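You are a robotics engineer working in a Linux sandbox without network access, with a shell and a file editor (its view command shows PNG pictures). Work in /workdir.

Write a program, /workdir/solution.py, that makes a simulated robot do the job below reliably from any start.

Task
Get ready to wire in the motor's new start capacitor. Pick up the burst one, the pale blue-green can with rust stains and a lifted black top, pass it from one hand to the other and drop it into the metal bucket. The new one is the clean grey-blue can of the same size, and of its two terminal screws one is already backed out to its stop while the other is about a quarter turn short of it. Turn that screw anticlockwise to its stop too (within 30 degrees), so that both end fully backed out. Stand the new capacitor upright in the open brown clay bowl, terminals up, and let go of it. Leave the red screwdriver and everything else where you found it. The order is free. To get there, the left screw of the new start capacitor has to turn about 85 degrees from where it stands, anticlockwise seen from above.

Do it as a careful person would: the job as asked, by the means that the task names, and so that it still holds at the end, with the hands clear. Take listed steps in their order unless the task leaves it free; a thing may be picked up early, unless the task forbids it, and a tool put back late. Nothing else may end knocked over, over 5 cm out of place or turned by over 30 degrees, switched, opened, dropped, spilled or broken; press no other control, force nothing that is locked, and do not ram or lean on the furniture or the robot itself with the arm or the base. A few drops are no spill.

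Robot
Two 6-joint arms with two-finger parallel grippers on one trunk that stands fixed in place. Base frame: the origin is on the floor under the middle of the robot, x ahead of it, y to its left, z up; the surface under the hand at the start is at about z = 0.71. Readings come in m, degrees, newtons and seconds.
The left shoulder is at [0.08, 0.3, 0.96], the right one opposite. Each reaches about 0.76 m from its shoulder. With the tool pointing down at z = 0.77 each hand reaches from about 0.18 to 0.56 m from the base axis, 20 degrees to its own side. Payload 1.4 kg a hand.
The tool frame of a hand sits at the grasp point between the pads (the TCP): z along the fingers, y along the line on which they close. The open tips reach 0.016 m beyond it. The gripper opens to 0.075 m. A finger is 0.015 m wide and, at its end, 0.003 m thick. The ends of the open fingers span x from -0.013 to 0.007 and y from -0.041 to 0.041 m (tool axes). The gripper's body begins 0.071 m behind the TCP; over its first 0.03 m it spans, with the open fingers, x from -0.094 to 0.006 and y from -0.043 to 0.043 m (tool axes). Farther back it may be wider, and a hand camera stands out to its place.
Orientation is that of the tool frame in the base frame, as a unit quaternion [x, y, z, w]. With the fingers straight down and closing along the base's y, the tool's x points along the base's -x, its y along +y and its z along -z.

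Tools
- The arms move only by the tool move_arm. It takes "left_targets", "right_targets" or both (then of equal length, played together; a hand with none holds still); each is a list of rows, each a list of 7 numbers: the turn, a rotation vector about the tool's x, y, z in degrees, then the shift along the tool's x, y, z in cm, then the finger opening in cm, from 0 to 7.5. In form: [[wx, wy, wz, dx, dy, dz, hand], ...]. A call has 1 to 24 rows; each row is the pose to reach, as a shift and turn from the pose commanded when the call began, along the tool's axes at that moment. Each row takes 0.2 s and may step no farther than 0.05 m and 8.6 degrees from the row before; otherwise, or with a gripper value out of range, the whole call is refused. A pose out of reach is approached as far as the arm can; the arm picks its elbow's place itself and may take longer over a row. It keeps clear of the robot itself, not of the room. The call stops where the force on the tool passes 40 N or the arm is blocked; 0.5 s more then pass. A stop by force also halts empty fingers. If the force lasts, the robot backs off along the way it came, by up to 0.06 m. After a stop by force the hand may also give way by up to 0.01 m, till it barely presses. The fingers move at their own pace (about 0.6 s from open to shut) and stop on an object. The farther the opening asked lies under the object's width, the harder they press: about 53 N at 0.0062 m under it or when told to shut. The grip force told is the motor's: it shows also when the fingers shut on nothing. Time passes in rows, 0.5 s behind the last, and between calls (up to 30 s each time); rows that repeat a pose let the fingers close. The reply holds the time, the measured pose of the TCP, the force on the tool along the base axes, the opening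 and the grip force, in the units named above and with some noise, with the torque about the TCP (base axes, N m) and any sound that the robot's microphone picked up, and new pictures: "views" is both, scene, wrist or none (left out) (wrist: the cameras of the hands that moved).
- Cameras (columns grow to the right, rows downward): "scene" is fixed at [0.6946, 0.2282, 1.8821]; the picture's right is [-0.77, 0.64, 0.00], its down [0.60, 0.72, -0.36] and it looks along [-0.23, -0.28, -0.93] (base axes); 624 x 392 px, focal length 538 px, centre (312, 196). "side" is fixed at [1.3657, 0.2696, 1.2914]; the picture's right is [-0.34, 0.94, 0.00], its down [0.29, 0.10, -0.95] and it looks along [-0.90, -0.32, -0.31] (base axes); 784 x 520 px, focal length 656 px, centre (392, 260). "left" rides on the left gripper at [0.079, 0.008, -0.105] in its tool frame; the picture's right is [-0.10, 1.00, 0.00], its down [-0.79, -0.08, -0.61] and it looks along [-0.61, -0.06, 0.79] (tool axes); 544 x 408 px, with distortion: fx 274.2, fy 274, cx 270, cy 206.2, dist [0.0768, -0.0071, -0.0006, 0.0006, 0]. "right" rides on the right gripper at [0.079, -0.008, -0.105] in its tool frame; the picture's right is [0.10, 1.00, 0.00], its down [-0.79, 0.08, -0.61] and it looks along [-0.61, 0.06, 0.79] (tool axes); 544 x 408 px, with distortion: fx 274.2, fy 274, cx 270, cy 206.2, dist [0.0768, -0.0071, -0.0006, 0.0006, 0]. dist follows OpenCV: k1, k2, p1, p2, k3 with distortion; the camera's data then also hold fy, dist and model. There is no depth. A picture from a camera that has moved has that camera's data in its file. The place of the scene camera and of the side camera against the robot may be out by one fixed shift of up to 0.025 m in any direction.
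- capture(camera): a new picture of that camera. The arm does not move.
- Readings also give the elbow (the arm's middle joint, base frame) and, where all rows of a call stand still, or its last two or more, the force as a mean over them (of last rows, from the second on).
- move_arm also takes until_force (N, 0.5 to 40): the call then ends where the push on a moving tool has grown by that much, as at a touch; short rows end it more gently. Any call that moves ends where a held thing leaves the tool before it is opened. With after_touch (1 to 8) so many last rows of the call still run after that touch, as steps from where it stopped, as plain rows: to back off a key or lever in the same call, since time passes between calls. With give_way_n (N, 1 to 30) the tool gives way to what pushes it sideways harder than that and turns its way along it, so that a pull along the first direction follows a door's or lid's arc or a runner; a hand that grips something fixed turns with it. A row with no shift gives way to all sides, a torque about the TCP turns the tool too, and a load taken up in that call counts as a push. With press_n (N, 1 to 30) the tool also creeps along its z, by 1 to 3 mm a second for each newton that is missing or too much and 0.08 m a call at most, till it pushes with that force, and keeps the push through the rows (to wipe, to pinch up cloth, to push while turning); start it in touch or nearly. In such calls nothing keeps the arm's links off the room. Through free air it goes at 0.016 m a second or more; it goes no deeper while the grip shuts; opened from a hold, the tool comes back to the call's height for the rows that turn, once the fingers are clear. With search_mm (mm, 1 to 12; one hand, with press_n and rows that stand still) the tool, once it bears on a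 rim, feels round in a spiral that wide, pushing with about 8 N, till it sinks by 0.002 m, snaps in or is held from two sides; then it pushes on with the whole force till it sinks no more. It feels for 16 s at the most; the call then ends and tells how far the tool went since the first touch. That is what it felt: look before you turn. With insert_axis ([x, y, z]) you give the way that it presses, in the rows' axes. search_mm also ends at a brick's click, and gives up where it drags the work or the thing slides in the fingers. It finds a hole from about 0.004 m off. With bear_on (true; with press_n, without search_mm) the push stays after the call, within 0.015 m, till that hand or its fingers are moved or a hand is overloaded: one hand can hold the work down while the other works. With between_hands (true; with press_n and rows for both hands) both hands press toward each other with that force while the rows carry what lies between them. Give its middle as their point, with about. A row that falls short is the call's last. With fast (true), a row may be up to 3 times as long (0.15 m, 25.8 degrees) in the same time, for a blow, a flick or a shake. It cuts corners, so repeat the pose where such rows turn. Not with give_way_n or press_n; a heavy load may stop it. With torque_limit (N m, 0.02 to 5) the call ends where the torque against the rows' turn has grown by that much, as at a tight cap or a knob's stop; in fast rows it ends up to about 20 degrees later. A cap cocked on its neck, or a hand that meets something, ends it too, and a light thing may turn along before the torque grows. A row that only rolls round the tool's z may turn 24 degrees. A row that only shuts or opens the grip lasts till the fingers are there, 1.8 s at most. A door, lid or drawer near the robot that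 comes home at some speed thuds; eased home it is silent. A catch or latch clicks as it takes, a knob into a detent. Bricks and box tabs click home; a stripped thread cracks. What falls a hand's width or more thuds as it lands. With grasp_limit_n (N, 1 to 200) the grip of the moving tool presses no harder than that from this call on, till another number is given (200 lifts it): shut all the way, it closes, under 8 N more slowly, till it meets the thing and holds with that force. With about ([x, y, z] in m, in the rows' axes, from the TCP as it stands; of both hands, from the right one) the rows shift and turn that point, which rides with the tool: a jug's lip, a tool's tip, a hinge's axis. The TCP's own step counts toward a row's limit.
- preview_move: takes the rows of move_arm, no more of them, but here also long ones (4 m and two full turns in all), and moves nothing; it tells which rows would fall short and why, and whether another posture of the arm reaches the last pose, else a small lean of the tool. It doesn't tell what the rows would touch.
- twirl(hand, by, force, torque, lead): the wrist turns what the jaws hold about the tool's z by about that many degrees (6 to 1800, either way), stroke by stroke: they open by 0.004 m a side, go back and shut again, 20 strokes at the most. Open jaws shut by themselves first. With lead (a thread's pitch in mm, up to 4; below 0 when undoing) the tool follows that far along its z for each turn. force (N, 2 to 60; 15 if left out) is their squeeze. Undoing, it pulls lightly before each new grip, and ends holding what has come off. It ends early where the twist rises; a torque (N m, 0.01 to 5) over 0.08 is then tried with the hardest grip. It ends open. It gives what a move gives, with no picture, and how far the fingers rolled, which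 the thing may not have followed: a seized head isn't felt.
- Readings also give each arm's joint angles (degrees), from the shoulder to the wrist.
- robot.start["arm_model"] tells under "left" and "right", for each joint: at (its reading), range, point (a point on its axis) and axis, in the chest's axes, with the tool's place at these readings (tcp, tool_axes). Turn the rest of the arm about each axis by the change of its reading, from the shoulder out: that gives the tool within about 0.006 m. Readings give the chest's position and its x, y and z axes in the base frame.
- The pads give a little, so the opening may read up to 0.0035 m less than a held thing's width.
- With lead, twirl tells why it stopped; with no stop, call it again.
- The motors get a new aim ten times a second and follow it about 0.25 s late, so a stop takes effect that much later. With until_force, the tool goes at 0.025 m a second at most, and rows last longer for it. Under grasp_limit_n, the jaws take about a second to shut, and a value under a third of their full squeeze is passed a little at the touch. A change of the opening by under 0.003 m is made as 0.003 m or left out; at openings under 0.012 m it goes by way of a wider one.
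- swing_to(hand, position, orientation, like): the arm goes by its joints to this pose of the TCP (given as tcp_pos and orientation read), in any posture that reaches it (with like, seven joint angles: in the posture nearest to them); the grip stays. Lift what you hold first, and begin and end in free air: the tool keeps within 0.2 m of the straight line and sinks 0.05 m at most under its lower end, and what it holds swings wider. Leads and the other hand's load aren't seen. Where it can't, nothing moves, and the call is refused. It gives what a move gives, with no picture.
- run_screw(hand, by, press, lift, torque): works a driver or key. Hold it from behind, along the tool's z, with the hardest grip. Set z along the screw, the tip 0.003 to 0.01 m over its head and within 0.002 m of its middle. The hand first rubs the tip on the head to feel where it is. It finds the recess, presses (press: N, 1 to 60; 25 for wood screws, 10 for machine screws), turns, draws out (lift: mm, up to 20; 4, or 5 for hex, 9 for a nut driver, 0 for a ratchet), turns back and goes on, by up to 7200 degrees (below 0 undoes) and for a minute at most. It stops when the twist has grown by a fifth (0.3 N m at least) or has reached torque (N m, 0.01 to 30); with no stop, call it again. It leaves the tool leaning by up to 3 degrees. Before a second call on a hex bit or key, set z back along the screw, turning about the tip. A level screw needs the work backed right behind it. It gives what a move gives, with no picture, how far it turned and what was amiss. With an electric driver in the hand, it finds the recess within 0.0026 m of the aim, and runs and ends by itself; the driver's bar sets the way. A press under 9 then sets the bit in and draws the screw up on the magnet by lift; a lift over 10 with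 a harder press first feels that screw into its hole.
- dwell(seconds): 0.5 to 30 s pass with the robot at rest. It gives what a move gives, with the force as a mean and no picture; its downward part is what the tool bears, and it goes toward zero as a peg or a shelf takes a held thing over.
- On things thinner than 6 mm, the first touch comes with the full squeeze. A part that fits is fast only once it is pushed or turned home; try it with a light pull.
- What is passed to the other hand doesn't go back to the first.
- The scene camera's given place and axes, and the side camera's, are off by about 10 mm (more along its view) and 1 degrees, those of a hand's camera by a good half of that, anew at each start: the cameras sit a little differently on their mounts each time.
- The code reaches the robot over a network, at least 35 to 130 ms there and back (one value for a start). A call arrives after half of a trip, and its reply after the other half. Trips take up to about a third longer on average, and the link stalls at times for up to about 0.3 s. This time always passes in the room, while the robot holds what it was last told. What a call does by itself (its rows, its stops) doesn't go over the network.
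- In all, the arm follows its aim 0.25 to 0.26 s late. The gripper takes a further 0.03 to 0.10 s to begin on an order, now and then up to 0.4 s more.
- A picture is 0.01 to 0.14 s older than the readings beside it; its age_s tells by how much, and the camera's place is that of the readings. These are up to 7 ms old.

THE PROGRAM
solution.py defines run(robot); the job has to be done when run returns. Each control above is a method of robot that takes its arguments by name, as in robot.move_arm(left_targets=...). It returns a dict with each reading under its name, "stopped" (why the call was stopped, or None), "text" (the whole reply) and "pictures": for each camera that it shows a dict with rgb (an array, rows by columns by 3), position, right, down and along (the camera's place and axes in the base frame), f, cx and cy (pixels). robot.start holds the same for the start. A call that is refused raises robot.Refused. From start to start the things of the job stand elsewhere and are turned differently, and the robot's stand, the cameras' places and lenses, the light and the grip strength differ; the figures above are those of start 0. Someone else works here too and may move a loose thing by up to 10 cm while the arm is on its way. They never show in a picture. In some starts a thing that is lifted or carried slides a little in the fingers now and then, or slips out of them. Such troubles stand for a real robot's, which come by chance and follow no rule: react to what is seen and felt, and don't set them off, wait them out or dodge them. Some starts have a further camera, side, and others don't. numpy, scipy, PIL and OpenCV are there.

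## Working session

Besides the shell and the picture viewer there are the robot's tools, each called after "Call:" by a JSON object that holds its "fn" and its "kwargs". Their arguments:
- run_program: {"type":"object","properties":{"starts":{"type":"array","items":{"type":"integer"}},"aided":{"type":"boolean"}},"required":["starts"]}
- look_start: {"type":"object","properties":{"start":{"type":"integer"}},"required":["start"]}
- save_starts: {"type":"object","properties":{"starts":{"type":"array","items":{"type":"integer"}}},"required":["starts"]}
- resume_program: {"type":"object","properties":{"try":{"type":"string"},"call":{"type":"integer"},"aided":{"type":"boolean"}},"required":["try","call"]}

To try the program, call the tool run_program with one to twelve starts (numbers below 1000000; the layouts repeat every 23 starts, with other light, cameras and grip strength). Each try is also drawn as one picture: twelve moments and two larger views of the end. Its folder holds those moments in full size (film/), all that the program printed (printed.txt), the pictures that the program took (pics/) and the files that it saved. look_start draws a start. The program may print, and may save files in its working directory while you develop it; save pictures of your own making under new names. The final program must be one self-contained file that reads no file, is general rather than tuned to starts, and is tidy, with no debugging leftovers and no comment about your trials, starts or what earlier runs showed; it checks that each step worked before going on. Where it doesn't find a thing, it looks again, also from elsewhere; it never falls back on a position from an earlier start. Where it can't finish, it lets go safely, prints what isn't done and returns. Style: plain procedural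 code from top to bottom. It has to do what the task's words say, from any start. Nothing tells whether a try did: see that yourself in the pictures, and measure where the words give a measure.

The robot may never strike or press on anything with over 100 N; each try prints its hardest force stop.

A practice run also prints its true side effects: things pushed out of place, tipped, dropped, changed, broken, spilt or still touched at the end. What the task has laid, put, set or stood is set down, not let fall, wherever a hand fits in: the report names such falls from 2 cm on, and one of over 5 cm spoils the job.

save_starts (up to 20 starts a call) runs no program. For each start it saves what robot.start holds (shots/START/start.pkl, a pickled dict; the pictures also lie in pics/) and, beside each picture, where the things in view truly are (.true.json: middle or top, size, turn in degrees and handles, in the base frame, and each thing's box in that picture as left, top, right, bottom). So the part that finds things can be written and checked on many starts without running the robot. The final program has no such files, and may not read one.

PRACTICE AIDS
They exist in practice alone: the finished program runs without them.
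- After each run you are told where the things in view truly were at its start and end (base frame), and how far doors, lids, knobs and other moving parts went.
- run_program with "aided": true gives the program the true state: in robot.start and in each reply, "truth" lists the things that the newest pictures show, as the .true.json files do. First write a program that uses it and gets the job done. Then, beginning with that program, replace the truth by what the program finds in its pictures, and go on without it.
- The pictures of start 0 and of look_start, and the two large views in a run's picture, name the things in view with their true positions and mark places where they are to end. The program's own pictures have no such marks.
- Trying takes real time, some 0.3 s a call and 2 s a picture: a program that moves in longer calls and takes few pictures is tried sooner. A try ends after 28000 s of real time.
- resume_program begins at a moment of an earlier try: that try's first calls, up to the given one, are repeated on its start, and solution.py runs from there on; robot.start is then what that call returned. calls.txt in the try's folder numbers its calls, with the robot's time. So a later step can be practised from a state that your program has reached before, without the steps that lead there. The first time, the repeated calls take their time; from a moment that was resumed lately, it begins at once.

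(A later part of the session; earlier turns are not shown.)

Call:
{"fn": "run_program", "kwargs": {"starts": [135,138,139,141,142,143,146,147,149,150,154,160]}}

```text
start 135: the program ran to its end; ended at 266 s after 172 calls; force stops 0; side effects: none; picture: runs/022_start135/film.png
truly, at the start (base frame, m): burst start capacitor middle [0.561, -0.24, 0.735], turned -90.0 degrees; metal bucket middle [0.585, 0.188, 0.84], turned -5.0 degrees; new start capacitor middle [0.579, -0.1, 0.735], turned -90.0 degrees; clay bowl middle [0.721, -0.288, 0.748], turned 25.0 degrees; red screwdriver middle [0.552, -0.447, 0.723], turned -90.0 degrees; metal bucket handle middle [0.576, 0.096, 0.945], turned to 93.0 degrees (shut 93.0, open -93.0)
truly, at the end (base frame, m): burst start capacitor middle [0.58, 0.175, 0.739], turned -104.0 degrees; metal bucket middle [0.585, 0.188, 0.84], turned -5.0 degrees; left screw of the new start capacitor middle [0.718, -0.279, 0.829], turned to 1200.0 degrees (shut 0.0, open 1200.0); new start capacitor middle [0.721, -0.289, 0.776], turned -89.0 degrees; clay bowl middle [0.721, -0.288, 0.748], turned 25.0 degrees; red screwdriver middle [0.552, -0.447, 0.723], turned -90.0 degrees; right screw of the new start capacitor middle [0.719, -0.298, 0.829], turned to 1200.0 degrees (shut 0.0, open 1200.0)
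truly, parts that move: metal bucket handle turns from 93 (shut) to -93 (open) degrees: 93 at the start, 93 to 93 on the way, 93 at the end; blue reset button slides from 0 (shut) to 6 (open) mm: -0 at the start, -0 to -0 on the way, -0 at the end; green start button slides from 0 (shut) to 6 (open) mm: -0 at the start, -0 to -0 on the way, -0 at the end; right screw of the new start capacitor turns from 0 (shut) to 1200 (open) degrees: 1200 at the start, 1200 to 1200 on the way, 1200 at the end; left screw of the new start capacitor turns from 0 (shut) to 1200 (open) degrees: 1110 at the start, 1110 to 1200 on the way, 1200 at the end; red stop button slides from 0 (shut) to 6 (open) mm: -0 at the start, -0 to -0 on the way, -0 at the end
Done: the burst capacitor is in the bucket
Done: the new capacitor's left screw is backed out
Done: the new capacitor stands in the bowl

start 138: the program ran to its end; ended at 254 s after 169 calls; force stops 0; side effects: none; picture: runs/022_start138/film.png
truly, at the start (base frame, m): burst start capacitor middle [0.511, -0.24, 0.735], turned -90.0 degrees; metal bucket middle [0.538, 0.163, 0.84], turned 149.0 degrees; new start capacitor middle [0.529, -0.1, 0.735], turned -90.0 degrees; clay bowl middle [0.769, -0.229, 0.748], turned 94.0 degrees; red screwdriver middle [0.502, -0.447, 0.723], turned -90.0 degrees; metal bucket handle middle [0.586, 0.242, 0.945], turned to 93.0 degrees (shut 93.0, open -93.0)
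truly, at the end (base frame, m): burst start capacitor middle [0.55, 0.112, 0.739], turned 91.0 degrees; metal bucket middle [0.542, 0.163, 0.84], turned 149.0 degrees; left screw of the new start capacitor middle [0.779, -0.22, 0.829], turned to 1200.0 degrees (shut 0.0, open 1200.0); new start capacitor middle [0.783, -0.229, 0.776], turned -84.0 degrees; clay bowl middle [0.769, -0.229, 0.748], turned 94.0 degrees; red screwdriver middle [0.502, -0.447, 0.723], turned -90.0 degrees; metal bucket handle middle [0.59, 0.242, 0.945], turned to 93.0 degrees (shut 93.0, open -93.0)
truly, parts that move: metal bucket handle turns from 93 (shut) to -93 (open) degrees: 93 at the start, 93 to 93 on the way, 93 at the end; right screw of the new start capacitor turns from 0 (shut) to 1200 (open) degrees: 1200 at the start, 1200 to 1200 on the way, 1200 at the end; left screw of the new start capacitor turns from 0 (shut) to 1200 (open) degrees: 1110 at the start, 1109.7 to 1200 on the way, 1200 at the end; blue reset button slides from 0 (shut) to 6 (open) mm: -0 at the start, -0 to -0 on the way, -0 at the end; green start button slides from 0 (shut) to 6 (open) mm: -0 at the start, -0 to -0 on the way, -0 at the end
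Done: the burst capacitor is in the bucket
Done: the new capacitor's left screw is backed out
Done: the new capacitor stands in the bowl

start 139: the program ran to its end; ended at 257 s after 159 calls; force stops 0; side effects: none; picture: runs/022_start139/film.png
truly, at the start (base frame, m): burst start capacitor middle [0.511, -0.19, 0.735], turned -90.0 degrees; metal bucket middle [0.654, 0.366, 0.841], turned 28.0 degrees; left screw of the new start capacitor middle [0.583, -0.04, 0.737], turned to 1110.0 degrees (shut 0.0, open 1200.0); new start capacitor middle [0.529, -0.05, 0.735], turned -90.0 degrees; clay bowl middle [0.775, -0.154, 0.748], turned -62.0 degrees; red screwdriver middle [0.502, -0.397, 0.723], turned -90.0 degrees; metal bucket handle middle [0.697, 0.284, 0.946], turned to 93.0 degrees (shut 93.0, open -93.0); right screw of the new start capacitor middle [0.583, -0.059, 0.737], turned to 1200.0 degrees (shut 0.0, open 1200.0)
truly, at the end (base frame, m): burst start capacitor middle [0.688, 0.367, 0.739], turned -86.0 degrees; metal bucket middle [0.651, 0.365, 0.841], turned 28.0 degrees; new start capacitor middle [0.774, -0.148, 0.776], turned -58.0 degrees; clay bowl middle [0.775, -0.154, 0.748], turned -62.0 degrees; red screwdriver middle [0.502, -0.397, 0.723], turned -90.0 degrees
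truly, parts that move: left screw of the new start capacitor turns from 0 (shut) to 1200 (open) degrees: 1110 at the start, 1109.5 to 1200 on the way, 1199.9 at the end; metal bucket handle turns from 93 (shut) to -93 (open) degrees: 93 at the start, 93 to 93 on the way, 93 at the end; right screw of the new start capacitor turns from 0 (shut) to 1200 (open) degrees: 1200 at the start, 1200 to 1200 on the way, 1200 at the end; left screw of the burst start capacitor turns from 0 (shut) to 1200 (open) degrees: 300 at the start, 300 to 300 on the way, 300 at the end; right screw of the burst start capacitor turns from 0 (shut) to 1200 (open) degrees: 300 at the start, 300 to 300 on the way, 300 at the end; meter dial turns from 0 (shut) to 135 (open) degrees: 0 at the start, 0 to 0 on the way, 0 at the end
Done: the burst capacitor is in the bucket
Done: the new capacitor's left screw is backed out
Done: the new capacitor stands in the bowl

start 141: the program ran to its end; ended at 277 s after 192 calls; force stops 0; side effects: none; picture: runs/022_start141/film.png
truly, at the start (base frame, m): burst start capacitor middle [0.511, -0.24, 0.735], turned -90.0 degrees; metal bucket middle [0.46, 0.212, 0.84], turned -154.0 degrees; new start capacitor middle [0.529, -0.1, 0.735], turned -90.0 degrees; clay bowl middle [0.732, -0.254, 0.748], turned -147.0 degrees; metal bucket handle middle [0.419, 0.295, 0.945], turned to 93.0 degrees (shut 93.0, open -93.0); red screwdriver middle [0.502, -0.447, 0.723], turned -90.0 degrees
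truly, at the end (base frame, m): burst start capacitor middle [0.493, 0.213, 0.775], turned 140.0 degrees; metal bucket middle [0.461, 0.212, 0.84], turned -154.0 degrees; left screw of the new start capacitor middle [0.728, -0.247, 0.829], turned to 1199.9 degrees (shut 0.0, open 1200.0); new start capacitor middle [0.731, -0.257, 0.776], turned -86.0 degrees; clay bowl middle [0.732, -0.254, 0.748], turned -147.0 degrees; metal bucket handle middle [0.42, 0.295, 0.945], turned to 93.0 degrees (shut 93.0, open -93.0); red screwdriver middle [0.502, -0.447, 0.723], turned -90.0 degrees
truly, parts that move: metal bucket handle turns from 93 (shut) to -93 (open) degrees: 93 at the start, 93 to 93 on the way, 93 at the end; right screw of the new start capacitor turns from 0 (shut) to 1200 (open) degrees: 1200 at the start, 1200 to 1200 on the way, 1200 at the end; left screw of the new start capacitor turns from 0 (shut) to 1200 (open) degrees: 1110 at the start, 1109.4 to 1200 on the way, 1199.9 at the end; blue reset button slides from 0 (shut) to 6 (open) mm: -0 at the start, -0 to -0 on the way, -0 at the end; green start button slides from 0 (shut) to 6 (open) mm: -0 at the start, -0 to -0 on the way, -0 at the end; red stop button slides from 0 (shut) to 6 (open) mm: -0 at the start, -0 to -0 on the way, -0 at the end
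bin_burst_can: the can isn't where it was
Done: the burst capacitor is in the bucket
Done: the new capacitor's left screw is backed out
Done: the new capacitor stands in the bowl

start 142: the program ran to its end; ended at 331 s after 209 calls; force stops 0; side effects: none; picture: runs/022_start142/film.png
truly, at the start (base frame, m): burst start capacitor middle [0.511, -0.14, 0.735], turned -90.0 degrees; metal bucket middle [0.473, 0.268, 0.84], turned 69.0 degrees; new start capacitor middle [0.529, 0.0, 0.735], turned -90.0 degrees; clay bowl middle [0.735, -0.14, 0.748], turned 171.0 degrees; metal bucket handle middle [0.559, 0.234, 0.945], turned to 93.0 degrees (shut 93.0, open -93.0); red screwdriver middle [0.502, -0.347, 0.723], turned -90.0 degrees; right screw of the new start capacitor middle [0.583, -0.009, 0.737], turned to 1200.0 degrees (shut 0.0, open 1200.0)
truly, at the end (base frame, m): burst start capacitor middle [0.429, 0.237, 0.739], turned 9.0 degrees; metal bucket middle [0.474, 0.268, 0.84], turned 69.0 degrees; new start capacitor middle [0.734, -0.136, 0.776], turned -76.0 degrees; clay bowl middle [0.735, -0.14, 0.748], turned 171.0 degrees; red screwdriver middle [0.502, -0.347, 0.723], turned -90.0 degrees; metal bucket handle middle [0.561, 0.234, 0.945], turned to 93.0 degrees (shut 93.0, open -93.0)
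truly, parts that move: metal bucket handle turns from 93 (shut) to -93 (open) degrees: 93 at the start, 93 to 93 on the way, 93 at the end; right screw of the new start capacitor turns from 0 (shut) to 1200 (open) degrees: 1200 at the start, 1200 to 1200 on the way, 1200 at the end; left screw of the new start capacitor turns from 0 (shut) to 1200 (open) degrees: 1110 at the start, 1109.9 to 1200 on the way, 1200 at the end; blue reset button slides from 0 (shut) to 6 (open) mm: -0 at the start, -0 to -0 on the way, -0 at the end; green start button slides from 0 (shut) to 6 (open) mm: -0 at the start, -0 to -0 on the way, -0 at the end; red stop button slides from 0 (shut) to 6 (open) mm: -0 at the start, -0 to -0 on the way, -0 at the end; big pulley turns from 0 (shut) to 360 (open) degrees: 0 at the start, 0 to 0 on the way, 0 at the end; red isolator knob turns from 0 (shut) to 90 (open) degrees: 0 at the start, 0 to 0 on the way, 0 at the end
bin_burst_can: stopped in row 4 (right hand): the held thing left the tool; the commanded pose is now the measured one
Done: the burst capacitor is in the bucket
turn_screw: the can slipped out of the right hand
free_hand: stopped in row 1 (right hand): the held thing left the tool; the commanded pose is now the measured one
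Done: the new capacitor's left screw is backed out
Done: the new capacitor stands in the bowl

start 143: the program ran to its end; ended at 290 s after 194 calls; force stops 0; side effects: none; picture: runs/022_start143/film.png
truly, at the start (base frame, m): burst start capacitor middle [0.511, -0.24, 0.735], turned -90.0 degrees; metal bucket middle [0.702, 0.129, 0.84], turned 161.0 degrees; new start capacitor middle [0.529, -0.1, 0.735], turned -90.0 degrees; clay bowl middle [0.726, -0.142, 0.748], turned 19.0 degrees; red screwdriver middle [0.502, -0.447, 0.723], turned -90.0 degrees; metal bucket handle middle [0.732, 0.217, 0.945], turned to 93.0 degrees (shut 93.0, open -93.0)
truly, at the end (base frame, m): burst start capacitor middle [0.668, 0.152, 0.739], turned -178.0 degrees; metal bucket middle [0.702, 0.13, 0.84], turned 161.0 degrees; left screw of the new start capacitor middle [0.731, -0.144, 0.829], turned to 1200.0 degrees (shut 0.0, open 1200.0); new start capacitor middle [0.736, -0.152, 0.776], turned -76.0 degrees; clay bowl middle [0.726, -0.142, 0.748], turned 19.0 degrees; red screwdriver middle [0.502, -0.447, 0.723], turned -90.0 degrees
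truly, parts that move: metal bucket handle turns from 93 (shut) to -93 (open) degrees: 93 at the start, 93 to 93 on the way, 93 at the end; right screw of the new start capacitor turns from 0 (shut) to 1200 (open) degrees: 1200 at the start, 1200 to 1200 on the way, 1200 at the end; left screw of the new start capacitor turns from 0 (shut) to 1200 (open) degrees: 1110 at the start, 1109.9 to 1200 on the way, 1200 at the end
Done: the burst capacitor is in the bucket
turn_screw: the can isn't where it was
Done: the new capacitor's left screw is backed out
Done: the new capacitor stands in the bowl

start 146: the program ran to its end; ended at 269 s after 181 calls; force stops 0; side effects: none; picture: runs/022_start146/film.png
truly, at the start (base frame, m): burst start capacitor middle [0.511, -0.19, 0.735], turned -90.0 degrees; metal bucket middle [0.585, 0.342, 0.84], turned 155.0 degrees; new start capacitor middle [0.529, -0.05, 0.735], turned -90.0 degrees; clay bowl middle [0.755, -0.16, 0.748], turned 144.0 degrees; red screwdriver middle [0.502, -0.397, 0.723], turned -90.0 degrees; right screw of the new start capacitor middle [0.583, -0.059, 0.737], turned to 1200.0 degrees (shut 0.0, open 1200.0); metal bucket handle middle [0.624, 0.426, 0.945], turned to 93.0 degrees (shut 93.0, open -93.0)
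truly, at the end (base frame, m): burst start capacitor middle [0.598, 0.357, 0.739], turned -87.0 degrees; metal bucket middle [0.585, 0.342, 0.84], turned 155.0 degrees; left screw of the new start capacitor middle [0.75, -0.156, 0.829], turned to 1200.0 degrees (shut 0.0, open 1200.0); new start capacitor middle [0.755, -0.164, 0.776], turned -78.0 degrees; clay bowl middle [0.755, -0.16, 0.748], turned 144.0 degrees; red screwdriver middle [0.502, -0.397, 0.723], turned -90.0 degrees; metal bucket handle middle [0.624, 0.426, 0.945], turned to 93.0 degrees (shut 93.0, open -93.0)
truly, parts that move: right screw of the new start capacitor turns from 0 (shut) to 1200 (open) degrees: 1200 at the start, 1200 to 1200 on the way, 1200 at the end; metal bucket handle turns from 93 (shut) to -93 (open) degrees: 93 at the start, 93 to 93 on the way, 93 at the end; blue reset button slides from 0 (shut) to 6 (open) mm: -0 at the start, -0 to -0 on the way, -0 at the end; left screw of the burst start capacitor turns from 0 (shut) to 1200 (open) degrees: 300 at the start, 300 to 300 on the way, 300 at the end; right screw of the burst start capacitor turns from 0 (shut) to 1200 (open) degrees: 300 at the start, 300 to 300 on the way, 300 at the end; left screw of the new start capacitor turns from 0 (shut) to 1200 (open) degrees: 1110 at the start, 1109.6 to 1200 on the way, 1200 at the end; green start button slides from 0 (shut) to 6 (open) mm: -0 at the start, -0 to -0 on the way, -0 at the end
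bin_burst_can: the can isn't where it was
Done: the burst capacitor is in the bucket
Done: the new capacitor's left screw is backed out
Done: the new capacitor stands in the bowl

start 147: the program ran to its end; ended at 246 s after 164 calls; force stops 0; side effects: none; picture: runs/022_start147/film.png
truly, at the start (base frame, m): burst start capacitor middle [0.511, -0.24, 0.735], turned -90.0 degrees; metal bucket middle [0.631, 0.252, 0.84], turned 8.0 degrees; left screw of the new start capacitor middle [0.583, -0.09, 0.737], turned to 1110.0 degrees (shut 0.0, open 1200.0); new start capacitor middle [0.529, -0.1, 0.735], turned -90.0 degrees; clay bowl middle [0.665, -0.224, 0.748], turned 3.0 degrees; red screwdriver middle [0.502, -0.447, 0.723], turned -90.0 degrees; metal bucket handle middle [0.644, 0.16, 0.945], turned to 93.0 degrees (shut 93.0, open -93.0)
truly, at the end (base frame, m): burst start capacitor middle [0.659, 0.297, 0.739], turned -115.0 degrees; metal bucket middle [0.633, 0.251, 0.84], turned 8.0 degrees; left screw of the new start capacitor middle [0.665, -0.212, 0.829], turned to 1200.0 degrees (shut 0.0, open 1200.0); new start capacitor middle [0.669, -0.221, 0.776], turned -81.0 degrees; clay bowl middle [0.665, -0.224, 0.748], turned 3.0 degrees; red screwdriver middle [0.502, -0.447, 0.723], turned -90.0 degrees; right screw of the new start capacitor middle [0.668, -0.231, 0.829], turned to 1200.0 degrees (shut 0.0, open 1200.0)
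truly, parts that move: left screw of the new start capacitor turns from 0 (shut) to 1200 (open) degrees: 1110 at the start, 1109.8 to 1200 on the way, 1200 at the end; metal bucket handle turns from 93 (shut) to -93 (open) degrees: 93 at the start, 93 to 93 on the way, 93 at the end; blue reset button slides from 0 (shut) to 6 (open) mm: -0 at the start, -0 to -0 on the way, -0 at the end; right screw of the new start capacitor turns from 0 (shut) to 1200 (open) degrees: 1200 at the start, 1200 to 1200 on the way, 1200 at the end; green start button slides from 0 (shut) to 6 (open) mm: -0 at the start, -0 to -0 on the way, -0 at the end
Done: the burst capacitor is in the bucket
Done: the new capacitor's left screw is backed out
Done: the new capacitor stands in the bowl

start 149: the program ran to its end; ended at 282 s after 181 calls; force stops 0; side effects: none; picture: runs/022_start149/film.png
truly, at the start (base frame, m): burst start capacitor middle [0.511, -0.24, 0.735], turned -90.0 degrees; metal bucket middle [0.498, 0.185, 0.84], turned 1.0 degrees; new start capacitor middle [0.529, -0.1, 0.735], turned -90.0 degrees; clay bowl middle [0.768, -0.043, 0.748], turned -40.0 degrees; red screwdriver middle [0.502, -0.447, 0.723], turned -90.0 degrees; metal bucket handle middle [0.5, 0.092, 0.945], turned to 93.0 degrees (shut 93.0, open -93.0)
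truly, at the end (base frame, m): burst start capacitor middle [0.493, 0.162, 0.739], turned 77.0 degrees; metal bucket middle [0.498, 0.185, 0.84], turned 1.0 degrees; new start capacitor middle [0.771, -0.048, 0.776], turned -69.0 degrees; clay bowl middle [0.768, -0.043, 0.748], turned -40.0 degrees; red screwdriver middle [0.502, -0.447, 0.723], turned -90.0 degrees
truly, parts that move: metal bucket handle turns from 93 (shut) to -93 (open) degrees: 93 at the start, 93 to 93 on the way, 93 at the end; right screw of the new start capacitor turns from 0 (shut) to 1200 (open) degrees: 1200 at the start, 1200 to 1200 on the way, 1200 at the end; left screw of the new start capacitor turns from 0 (shut) to 1200 (open) degrees: 1110 at the start, 1109.3 to 1200 on the way, 1200 at the end; meter dial turns from 0 (shut) to 135 (open) degrees: 0 at the start, 0 to 0 on the way, 0 at the end
Done: the burst capacitor is in the bucket
turn_screw: the can isn't where it was
Done: the new capacitor's left screw is backed out
Done: the new capacitor stands in the bowl

start 150: the program ran to its end; ended at 255 s after 167 calls; force stops 0; side effects: none; picture: runs/022_start150/film.png
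truly, at the start (base frame, m): burst start capacitor middle [0.511, -0.19, 0.735], turned -90.0 degrees; metal bucket middle [0.625, 0.312, 0.84], turned -148.0 degrees; new start capacitor middle [0.529, -0.05, 0.735], turned -90.0 degrees; clay bowl middle [0.706, -0.119, 0.748], turned 35.0 degrees; red screwdriver middle [0.502, -0.397, 0.723], turned -90.0 degrees; left screw of the burst start capacitor middle [0.567, -0.18, 0.736], turned to 300.0 degrees (shut 0.0, open 1200.0); metal bucket handle middle [0.576, 0.39, 0.945], turned to 93.0 degrees (shut 93.0, open -93.0); right screw of the new start capacitor middle [0.583, -0.059, 0.737], turned to 1200.0 degrees (shut 0.0, open 1200.0)
truly, at the end (base frame, m): burst start capacitor middle [0.655, 0.34, 0.739], turned -125.0 degrees; metal bucket middle [0.628, 0.311, 0.84], turned -148.0 degrees; new start capacitor middle [0.707, -0.114, 0.776], turned -74.0 degrees; clay bowl middle [0.706, -0.119, 0.748], turned 35.0 degrees; red screwdriver middle [0.502, -0.397, 0.723], turned -90.0 degrees; metal bucket handle middle [0.579, 0.389, 0.945], turned to 93.0 degrees (shut 93.0, open -93.0)
truly, parts that move: left screw of the burst start capacitor turns from 0 (shut) to 1200 (open) degrees: 300 at the start, 300 to 300 on the way, 300 at the end; metal bucket handle turns from 93 (shut) to -93 (open) degrees: 93 at the start, 93 to 93 on the way, 93 at the end; right screw of the new start capacitor turns from 0 (shut) to 1200 (open) degrees: 1200 at the start, 1200 to 1200 on the way, 1200 at the end; left screw of the new start capacitor turns from 0 (shut) to 1200 (open) degrees: 1110 at the start, 1110 to 1200 on the way, 1200 at the end; big pulley turns from 0 (shut) to 360 (open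) degrees: 0 at the start, 0 to 0 on the way, 0 at the end
Done: the burst capacitor is in the bucket
Done: the new capacitor's left screw is backed out
Done: the new capacitor stands in the bowl

start 154: the program ran to its end; ended at 248 s after 164 calls; force stops 0; side effects: none; picture: runs/022_start154/film.png
truly, at the start (base frame, m): burst start capacitor middle [0.511, -0.19, 0.735], turned -90.0 degrees; metal bucket middle [0.623, 0.352, 0.84], turned 119.0 degrees; new start capacitor middle [0.529, -0.05, 0.735], turned -90.0 degrees; clay bowl middle [0.792, -0.096, 0.748], turned -119.0 degrees; red screwdriver middle [0.502, -0.397, 0.723], turned -90.0 degrees; right screw of the new start capacitor middle [0.583, -0.059, 0.737], turned to 1200.0 degrees (shut 0.0, open 1200.0); metal bucket handle middle [0.704, 0.396, 0.945], turned to 93.0 degrees (shut 93.0, open -93.0)
truly, at the end (base frame, m): burst start capacitor middle [0.633, 0.362, 0.739], turned -82.0 degrees; metal bucket middle [0.626, 0.352, 0.84], turned 119.0 degrees; new start capacitor middle [0.794, -0.101, 0.776], turned -75.0 degrees; clay bowl middle [0.792, -0.096, 0.748], turned -118.0 degrees; red screwdriver middle [0.502, -0.397, 0.723], turned -90.0 degrees
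truly, parts that move: right screw of the new start capacitor turns from 0 (shut) to 1200 (open) degrees: 1200 at the start, 1200 to 1200 on the way, 1200 at the end; metal bucket handle turns from 93 (shut) to -93 (open) degrees: 93 at the start, 93 to 93 on the way, 93 at the end; left screw of the new start capacitor turns from 0 (shut) to 1200 (open) degrees: 1110 at the start, 1109.6 to 1200 on the way, 1200 at the end; meter dial turns from 0 (shut) to 135 (open) degrees: 0 at the start, 0 to 0 on the way, 0 at the end
Done: the burst capacitor is in the bucket
Done: the new capacitor's left screw is backed out
Done: the new capacitor stands in the bowl

start 160: the program ran to its end; ended at 277 s after 173 calls; force stops 0; side effects: none; picture: runs/022_start160/film.png
truly, at the start (base frame, m): burst start capacitor middle [0.561, -0.19, 0.735], turned -90.0 degrees; metal bucket middle [0.569, 0.337, 0.84], turned -28.0 degrees; new start capacitor middle [0.579, -0.05, 0.735], turned -90.0 degrees; clay bowl middle [0.785, -0.061, 0.748], turned 27.0 degrees; red screwdriver middle [0.552, -0.397, 0.723], turned -90.0 degrees; metal bucket handle middle [0.525, 0.256, 0.945], turned to 93.0 degrees (shut 93.0, open -93.0)
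truly, at the end (base frame, m): burst start capacitor middle [0.588, 0.343, 0.739], turned -85.0 degrees; metal bucket middle [0.569, 0.337, 0.84], turned -29.0 degrees; new start capacitor middle [0.782, -0.055, 0.776], turned -71.0 degrees; clay bowl middle [0.785, -0.061, 0.748], turned 27.0 degrees; red screwdriver middle [0.552, -0.397, 0.723], turned -90.0 degrees; metal bucket handle middle [0.525, 0.256, 0.945], turned to 93.0 degrees (shut 93.0, open -93.0)
truly, parts that move: metal bucket handle turns from 93 (shut) to -93 (open) degrees: 93 at the start, 93 to 93 on the way, 93 at the end; right screw of the new start capacitor turns from 0 (shut) to 1200 (open) degrees: 1200 at the start, 1200 to 1200 on the way, 1200 at the end; left screw of the new start capacitor turns from 0 (shut) to 1200 (open) degrees: 1110 at the start, 1109.6 to 1200 on the way, 1200 at the end
Done: the burst capacitor is in the bucket
Done: the new capacitor's left screw is backed out
Done: the new capacitor stands in the bowl
```

```bash
cd /workdir; grep -n "^[a-zA-Z]" runs/022_start142/trace.txt; awk 'NR>=1' runs/022_start142/trace.txt | grep -n -B14 -A22 "^turn_screw" | cut -c1-220
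```

```text
67:bin_burst_can: stopped in row 4 (right hand): the held thing left the tool; the commanded pose is now the measured one
134:Done: the burst capacitor is in the bucket
155:turn_screw: the can slipped out of the right hand
158:free_hand: stopped in row 1 (right hand): the held thing left the tool; the commanded pose is now the measured one
266:Done: the new capacitor's left screw is backed out
322:Done: the new capacitor stands in the bowl
141-  96 t160.7 r set_grip<pick_up p [ 0.493 -0.027  0.855] err [-0. -3.  4.] [-0.  -0.1 -0. ] F [-5.1, -4.4, -0.5] o 0.0749 q [32. 56. 49. 59. 90. -0.]
142-  97 t162.9 r travel<pick_up p [ 0.478 -0.006  0.812] err [-0. -2. -7.] [ 0.1  0.8 -0. ] F [5.3, 3.5, -1.4] o 0.0749 q [ 37.  51.  70.  40. 105.  34.]
143-  view 29 right (call 98)
144-    track 0.975 [ 0.0023 -0.0011 -0.0057] 0.9984
145-  99 t164.5 r reach<pick_up p [ 0.501 -0.005  0.777] err [-0.  1.  4.] [-0.  -0.4  0.4] F [-5.5, -4.7, 0.6] o 0.0749 q [ 35.  60.  60.  42. 103.  33.]
146-  100 t165.8 r reach<pick_up p [ 0.501 -0.006  0.775] err [-1.  1.  5.] [ 0.1 -0.7  0.4] F [-5.0, -2.2, 0.9] o 0.0749 q [ 35.  61.  60.  42. 103.  32.]
147-  view 30 right (call 101)
148-    track 0.9917 [ 0.0025 -0.0009  0.0007] 1.0
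149-  102 t167.4 r reach<pick_up p [ 0.52  -0.007  0.737] err [-1.  0.  5.] [ 0.2 -0.1  0.1] F [-5.2, -4.3, 1.1] o 0.0749 q [ 34.  69.  52.  41. 103.  31.]
150-  103 t168.6 r reach<pick_up p [ 0.522 -0.006  0.734] err [0. 1. 6.] [-0.  -0.4  0.3] F [-3.3, -2.0, 1.4] o 0.0749 q [ 34.  70.  51.  41. 102.  31.]
151-  104 t169.9 r reach<pick_up p [ 0.522 -0.006  0.734] err [2. 2. 8.] [-0.3 -0.7  0.2] F [-0.8, 0.6, 2.2] o 0.0749 q [ 34.  70.  52.  40. 102.  31.]
152-  105 t171.1 r reach<pick_up p [ 0.521 -0.007  0.731] err [2. 2. 7.] [-0.4 -0.7  0.1] F [0.9, 1.2, 0.9] o 0.0749 q [ 34.  70.  52.  40. 102.  31.]
153-  106 t173.2 r set_grip<close_on p [ 0.52  -0.007  0.73 ] err [2. 2. 5.] [-0.5 -0.7  0. ] F [0.5, 0.3, 1.3] o 0.0492 q [ 34.  70.  52.  40. 102.  31.]
154-  107 t174.7 r shift_hand<rise p [ 0.512 -0.014  0.766] err [ -6.  -5. -14.] [ 1.1  1.6 -0.6] F [-5.2, -2.9, -1.1] o 0.0396 q [ 34.  67.  50.  49. 102.  31.]
155:turn_screw: the can slipped out of the right hand
156-  TEXT stopped in row 1 (right hand): the held thing left the tool; the commanded pose is now the measured one
157-  108 t175.7 l set_grip<free_hand p [0.243 0.46  1.059] err [0. 0. 0.] [0. 0. 0.] F [0.6, -0.4, 0.5] o 0.0749 q [-41. -17. 101.  71.  92.   3.]
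158-free_hand: stopped in row 1 (right hand): the held thing left the tool; the commanded pose is now the measured one
159-  109 t177.5 r set_grip<free_hand p [ 0.518 -0.009  0.779] err [-1. -0. -0.] [ 0.1 -0.  -0.1] F [0.2, 0.5, 0.7] o 0.006 q [ 34.  66.  49.  48. 102.  31.]
160-  110 t179.3 r shift_hand<back_off p [ 0.497 -0.009  0.829] err [-0. -1. -6.] [-0.1  0.5 -0.3] F [5.4, 3.4, -0.4] o 0.006 q [ 35.  58.  53.  53. 102.  32.]
161-  111 t182.5 r set_grip<free_hand p [ 0.498 -0.009  0.829] err [ 0. -2. -7.] [-0.1  0.6 -0.2] F [-0.6, -0.5, 0.2] o 0.0749 q [ 35.  58.  53.  53. 102.  32.]
162-  112 t187.2 r travel<park p [ 0.301 -0.422  0.902] err [ 1. -2.  2.] [0.5 0.  0.5] F [5.0, -2.0, 1.0] o 0.0749 q [-26.  12. 110.  59.  90.  -1.]
163-  113 t191.4 r travel<succeeds p [ 0.49  -0.027  0.855] err [-2. -1.  4.] [-0.1  0.1 -0.1] F [-2.2, -2.4, -0.8] o 0.0749 q [32. 56. 50. 59. 90. -0.]
164-  view 31 right (call 114)
165-    outline new [ 0.5188 -0.0091  0.735 ] [ 0.5092 -0.0225  0.7318] 1.0
166-    label 0.9157 66 0.0392
167-    identify new 0.367 0.0157 True
168-    found new [ 0.5091 -0.0221  0.7304] [ 0.9957  0.0841 -0.0379] [ 0.0765 -0.5231  0.8488]
169-  115 t194.4 r set_grip<pick_up p [ 0.491 -0.028  0.855] err [-2. -2.  4.] [-0.1  0.1  0. ] F [-1.8, -1.4, 0.5] o 0.066 q [32. 56. 50. 59. 90. -0.]
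170-  116 t196.4 r travel<pick_up p [ 0.493 -0.058  0.82 ] err [-2. -2. -6.] [ 0.7  0.7 -0.3] F [6.1, 2.5, -1.0] o 0.066 q [22. 52. 67. 45. 75. 21.]
171-  view 32 right (call 117)
172-    track 1.0 [ 0.0002  0.0024 -0.003 ] 0.9976
173-  118 t198.0 r reach<pick_up p [ 0.505 -0.043  0.785] err [-0. -5.  3.] [ 0.2 -0.5  0.1] F [-5.3, -3.1, 0.2] o 0.066 q [23. 63. 55. 49. 74. 22.]
174-  119 t199.2 r reach<pick_up p [ 0.505 -0.036  0.783] err [ 0. -3.  5.] [ 0.3 -0.8 -0.3] F [-5.7, -3.7, 0.0] o 0.066 q [24. 64. 53. 50. 74. 22.]
175-  120 t200.5 r reach<pick_up p [ 0.505 -0.037  0.781] err [-0. -2.  4.] [ 0.6 -0.7 -0.4] F [-5.2, -3.5, 0.0] o 0.066 q [24. 65. 53. 50. 74. 22.]
176-  view 33 right (call 121)
177-    track 1.0 [0.0013 0.0018 0.0012] 1.0
```

View /workdir/runs/022_start142/film.png

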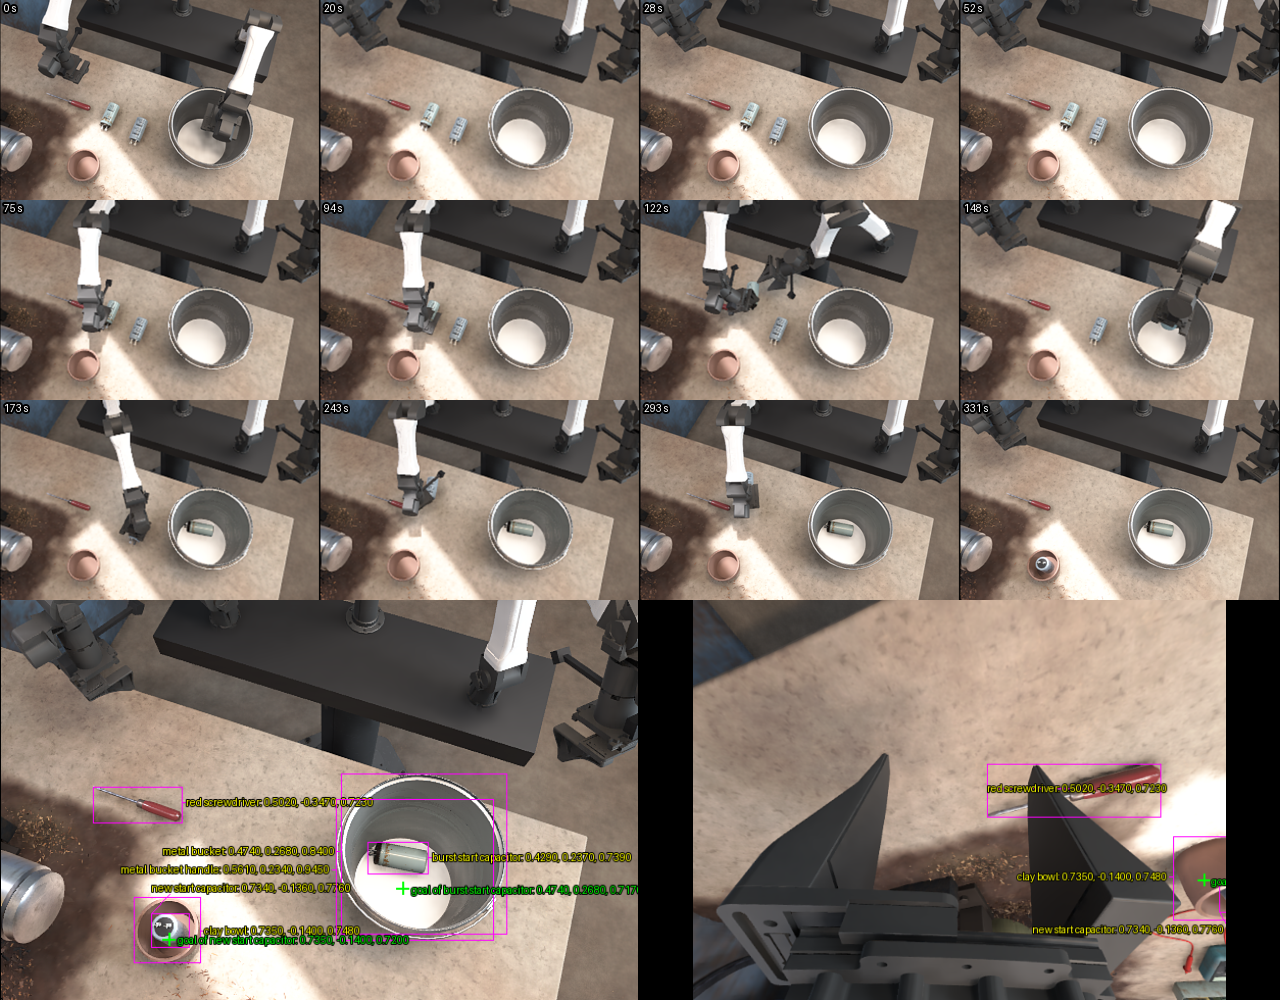

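```bash
cd /workdir; for r in 141 139; do echo == $r; grep -n -A32 "l set_grip<close_on" runs/022_start$r/trace.txt | cut -c1-200; done
```

```text
== 141
114:  74 t111.9 l set_grip<close_on p [ 0.384 -0.214  0.814] err [2. 2. 5.] [-0.4  0.2 -0. ] F [-1.1, 3.0, 2.2] o 0.0489 q [  60.   54.  104.  -43.   83. -102.]
115-  75 t113.8 r set_grip<let_go p [ 0.438 -0.189  0.812] err [-0. -2. -6.] [1.1 0.3 0. ] F [3.7, -0.6, -1.2] o 0.0749 q [ 3. 41. 95. 39. 55. -5.]
116-  76 t115.8 r shift_hand<back_off p [ 0.432 -0.234  0.875] err [-2. -1. -8.] [0.5 0.9 0.7] F [1.1, 0.1, -1.4] o 0.0749 q [ -4.  35.  88.  56.  54. -13.]
117-  77 t118.2 r travel<park p [ 0.304 -0.417  0.899] err [ 4.  3. -1.] [-0.4 -0.  -0.4] F [2.5, -0.5, 0.1] o 0.0749 q [-26.  12. 110.  58.  90.  -1.]
118-  view 25 left (call 78)
119-    held left 0.7561 [0.0224 0.0001 0.0022] [ 0.9942 -0.018   0.1057] [0.0227 0.     0.0025] [0.996  0.     0.0892]
120-  view 26 scene (call 79)
121-    sight bucket 0.6034 [0.4659 0.2142 0.968 ]
122-  81 t126.6 l travel<bin_burst_can p [0.481 0.209 1.077] err [-3. -1. -4.] [-0.   1.   0.4] F [-9.6, 2.3, -9.2] o 0.0489 q [12. 23. 56. 72. 90. -0.]
123-  view 27 scene (call 82)
124-    still bucket 0.7242 0.9816
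125-  TEXT heard: thud
126-  83 t128.6 l set_grip<let_go p [0.482 0.209 1.081] err [-2. -1. -0.] [-0.   0.5  0.2] F [-2.9, 1.2, -3.2] o 0.0749 q [12. 23. 55. 72. 90.  0.]
127-  84 t131.7 l travel<park p [0.242 0.46  1.06 ] err [2. 1. 0.] [ 0.1 -0.1  0. ] F [0.6, -0.5, -0.7] o 0.0749 q [-41. -17. 101.  71.  91.   4.]
128-  view 28 scene (call 85)
129-    filled 1.0 317
130-Done: the burst capacitor is in the bucket
131-  86 t135.2 r travel<succeeds p [ 0.488 -0.11   0.857] err [-3. -2.  6.] [-0.3 -0.2  0.1] F [-0.7, 0.3, 0.6] o 0.0749 q [24. 43. 72. 49. 90.  0.]
132-  view 29 right (call 87)
133-    outline new [ 0.52  -0.096  0.735] [ 0.5164 -0.1013  0.7329] 1.0
134-    label 0.8845 66 0.0974
135-    identify new 0.3693 0.0143 True
136-    found new [ 0.5168 -0.1006  0.7306] [ 0.9995 -0.028  -0.0157] [0.0159 0.0057 0.9999]
137-  88 t137.8 r set_grip<pick_up p [ 0.489 -0.111  0.856] err [-3. -2.  5.] [-0.3 -0.1  0.1] F [-4.3, -1.5, 0.5] o 0.0749 q [24. 43. 72. 49. 90. -0.]
138-  89 t139.8 r travel<pick_up p [ 0.502 -0.1    0.829] err [ 1. -0.  4.] [-0.9 -0.6 -0.5] F [-4.3, -2.3, -0.1] o 0.0749 q [24. 54. 58. 57. 94. 24.]
139-  view 30 right (call 90)
140-    track 0.9667 [ 0.0005 -0.0012 -0.0017] 0.9982
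141-  91 t141.2 r reach<pick_up p [ 0.513 -0.1    0.785] err [1. 1. 5.] [ 0.1 -0.7 -0.1] F [-4.4, -1.4, 0.8] o 0.0749 q [23. 65. 48. 60. 94. 24.]
142-  92 t142.3 r reach<pick_up p [ 0.513 -0.1    0.782] err [2. 2. 6.] [ 0.  -0.8  0. ] F [-3.4, -1.0, 0.8] o 0.0749 q [23. 66. 48. 61. 93. 24.]
143-  93 t143.5 r reach<pick_up p [ 0.512 -0.101  0.778] err [2. 3. 4.] [ 0.1 -0.4  0.1] F [-5.3, -2.0, 0.5] o 0.0749 q [23. 67. 47. 61. 93. 24.]
144-  94 t144.6 r reach<pick_up p [ 0.511 -0.102  0.775] err [ 1.  2. -1.] [0.3 0.1 0.2] F [3.9, 2.9, 0.8] o 0.0749 q [23. 66. 48. 60. 93. 24.]
145-  view 31 right (call 95)
146-    track 0.9417 [ 0.0015 -0.0002  0.0007] 1.0
== 139
84:  57 t97.7 l set_grip<close_on p [ 0.41  -0.159  0.812] err [-1. -0.  4.] [-0.3  0.1  0.2] F [-0.8, 1.9, 2.3] o 0.049 q [ 53.  49. 112. -45.  75. -94.]
85-  58 t99.8 r set_grip<let_go p [ 0.463 -0.137  0.808] err [ 1. -1. -8.] [1.  0.5 0.1] F [4.9, -0.2, -2.0] o 0.075 q [10. 50. 78. 47. 55. -5.]
86-  59 t101.9 r shift_hand<back_off p [ 0.461 -0.183  0.871] err [-4. -0. -9.] [0.4 1.2 0.9] F [0.1, 0.1, -2.8] o 0.075 q [  4.  45.  72.  63.  54. -12.]
87-  60 t104.4 r travel<park p [ 0.302 -0.417  0.902] err [3. 3. 2.] [-0.3  0.4 -0.3] F [3.8, -2.2, 1.2] o 0.075 q [-26.  12. 110.  59.  90.  -1.]
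88-  view 20 left (call 61)
89-    held left 0.6709 [0.0213 0.0003 0.0019] [ 0.9995 -0.0044  0.0322] [0.0225 0.     0.0018] [0.9964 0.     0.0851]
90-  view 21 scene (call 62)
91-    sight bucket 0.6569 [0.6484 0.3632 0.968 ]
92-  64 t112.7 l travel<bin_burst_can p [0.65  0.361 1.075] err [ -7.  -3. -13.] [0.  2.7 0.6] F [-7.3, -0.9, -5.5] o 0.049 q [-6. 35. 54. 34. 90. -0.]
93-  view 22 scene (call 65)
94-    still bucket 0.8205 0.9153
95-  TEXT heard: thud, thud
96-  66 t115.0 l set_grip<let_go p [0.654 0.361 1.079] err [-3. -2. -8.] [-0.   1.3  0.2] F [-0.6, 1.2, -1.4] o 0.075 q [-6. 35. 54. 32. 90. -0.]
97-  67 t119.7 l travel<park p [0.243 0.461 1.06 ] err [3. 1. 0.] [ 0.  -0.1  0.6] F [2.8, 2.1, 4.6] o 0.075 q [-41. -17. 101.  70.  92.   3.]
98-  view 23 scene (call 68)
99-    filled 1.0 400
100-Done: the burst capacitor is in the bucket
101-  69 t123.7 r travel<succeeds p [ 0.486 -0.065  0.854] err [-3. -2.  3.] [-0.1 -0.   0.2] F [-5.9, -3.7, -0.7] o 0.075 q [29. 48. 64. 53. 90.  0.]
102-  view 24 right (call 70)
103-    outline new [ 0.516 -0.048  0.735] [ 0.5192 -0.0448  0.7373] 1.0
104-    label 0.9415 66 0.0561
105-    identify new 0.3628 -0.0002 True
106-    found new [ 0.5199 -0.0437  0.7343] [0.9996 0.0174 0.02  ] [-0.0197 -0.0182  0.9996]
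107-  71 t126.5 r set_grip<pick_up p [ 0.486 -0.065  0.854] err [-3. -2.  3.] [-0.3 -0.   0.2] F [-5.8, -3.2, -0.4] o 0.075 q [29. 48. 64. 53. 90.  0.]
108-  72 t128.6 r travel<pick_up p [ 0.48  -0.048  0.813] err [-1. -2. -6.] [ 0.2  1.2 -0.3] F [4.2, 2.8, -0.6] o 0.075 q [ 32.  45.  81.  33. 102.  29.]
109-  view 25 right (call 73)
110-    track 1.0 [-0.0006 -0.0014  0.0015] 1.0
111-  74 t130.3 r reach<pick_up p [ 0.497 -0.045  0.781] err [-2.  1.  2.] [ 0.2  0.3 -0. ] F [-3.5, -2.0, 1.3] o 0.075 q [ 32.  51.  78.  29. 101.  28.]
112-  75 t131.6 r reach<pick_up p [ 0.503 -0.045  0.782] err [1. 2. 4.] [-0.1 -0.7  0.3] F [-0.4, -0.6, 1.6] o 0.075 q [ 31.  51.  78.  28. 101.  28.]
113-  76 t132.9 r reach<pick_up p [ 0.5   -0.047  0.78 ] err [1. 2. 5.] [-0.2 -0.6  0.2] F [-2.2, -0.4, 1.5] o 0.075 q [ 31.  51.  78.  29. 101.  28.]
114-  view 26 right (call 77)
115-    track 0.975 [ 0.001  -0.0028 -0.0018] 1.0
116-  78 t134.5 r reach<pick_up p [ 0.517 -0.047  0.74 ] err [-2.  1.  3.] [-0.1 -0.1 -0. ] F [-4.7, -2.7, 2.9] o 0.075 q [ 30.  58.  74.  25. 101.  27.]
```

```bash
cd /workdir; python3 dev/build.py resume 022_start141 25 "$(cat dev/slip.txt)
slip('left'); print(attempt(job, bin_burst_can, TRIES)); put_down(job)"
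```

```text
call 78 /workdir/runs/022_start141
1578 lines
```

Call:
{"fn": "resume_program", "kwargs": {"try": "runs/022_start141", "call": 78}}

```text
start 141: the program ran to its end; ended at 222 s after 62 calls; force stops 0; side effects: none; picture: runs/023_start141/film.png
truly, at the start (base frame, m): burst start capacitor middle [0.511, -0.24, 0.735], turned -90.0 degrees; metal bucket middle [0.46, 0.212, 0.84], turned -154.0 degrees; new start capacitor middle [0.529, -0.1, 0.735], turned -90.0 degrees; clay bowl middle [0.732, -0.254, 0.748], turned -147.0 degrees; metal bucket handle middle [0.419, 0.295, 0.945], turned to 93.0 degrees (shut 93.0, open -93.0); red screwdriver middle [0.502, -0.447, 0.723], turned -90.0 degrees
truly, at the end (base frame, m): burst start capacitor middle [0.519, 0.175, 0.775], turned 49.0 degrees; metal bucket middle [0.461, 0.212, 0.84], turned -154.0 degrees; new start capacitor middle [0.529, -0.1, 0.735], turned -90.0 degrees; clay bowl middle [0.732, -0.254, 0.748], turned -147.0 degrees; metal bucket handle middle [0.419, 0.295, 0.945], turned to 93.0 degrees (shut 93.0, open -93.0); red screwdriver middle [0.507, -0.448, 0.722], turned 0.0 degrees
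truly, parts that move: metal bucket handle turns from 93 (shut) to -93 (open) degrees: 93 at the start, 93 to 93 on the way, 93 at the end; right screw of the new start capacitor turns from 0 (shut) to 1200 (open) degrees: 1200 at the start, 1200 to 1200 on the way, 1200 at the end; left screw of the new start capacitor turns from 0 (shut) to 1200 (open) degrees: 1110 at the start, 1110 to 1110 on the way, 1110 at the end
bin_burst_can: the left hand doesn't hold the can
True
```

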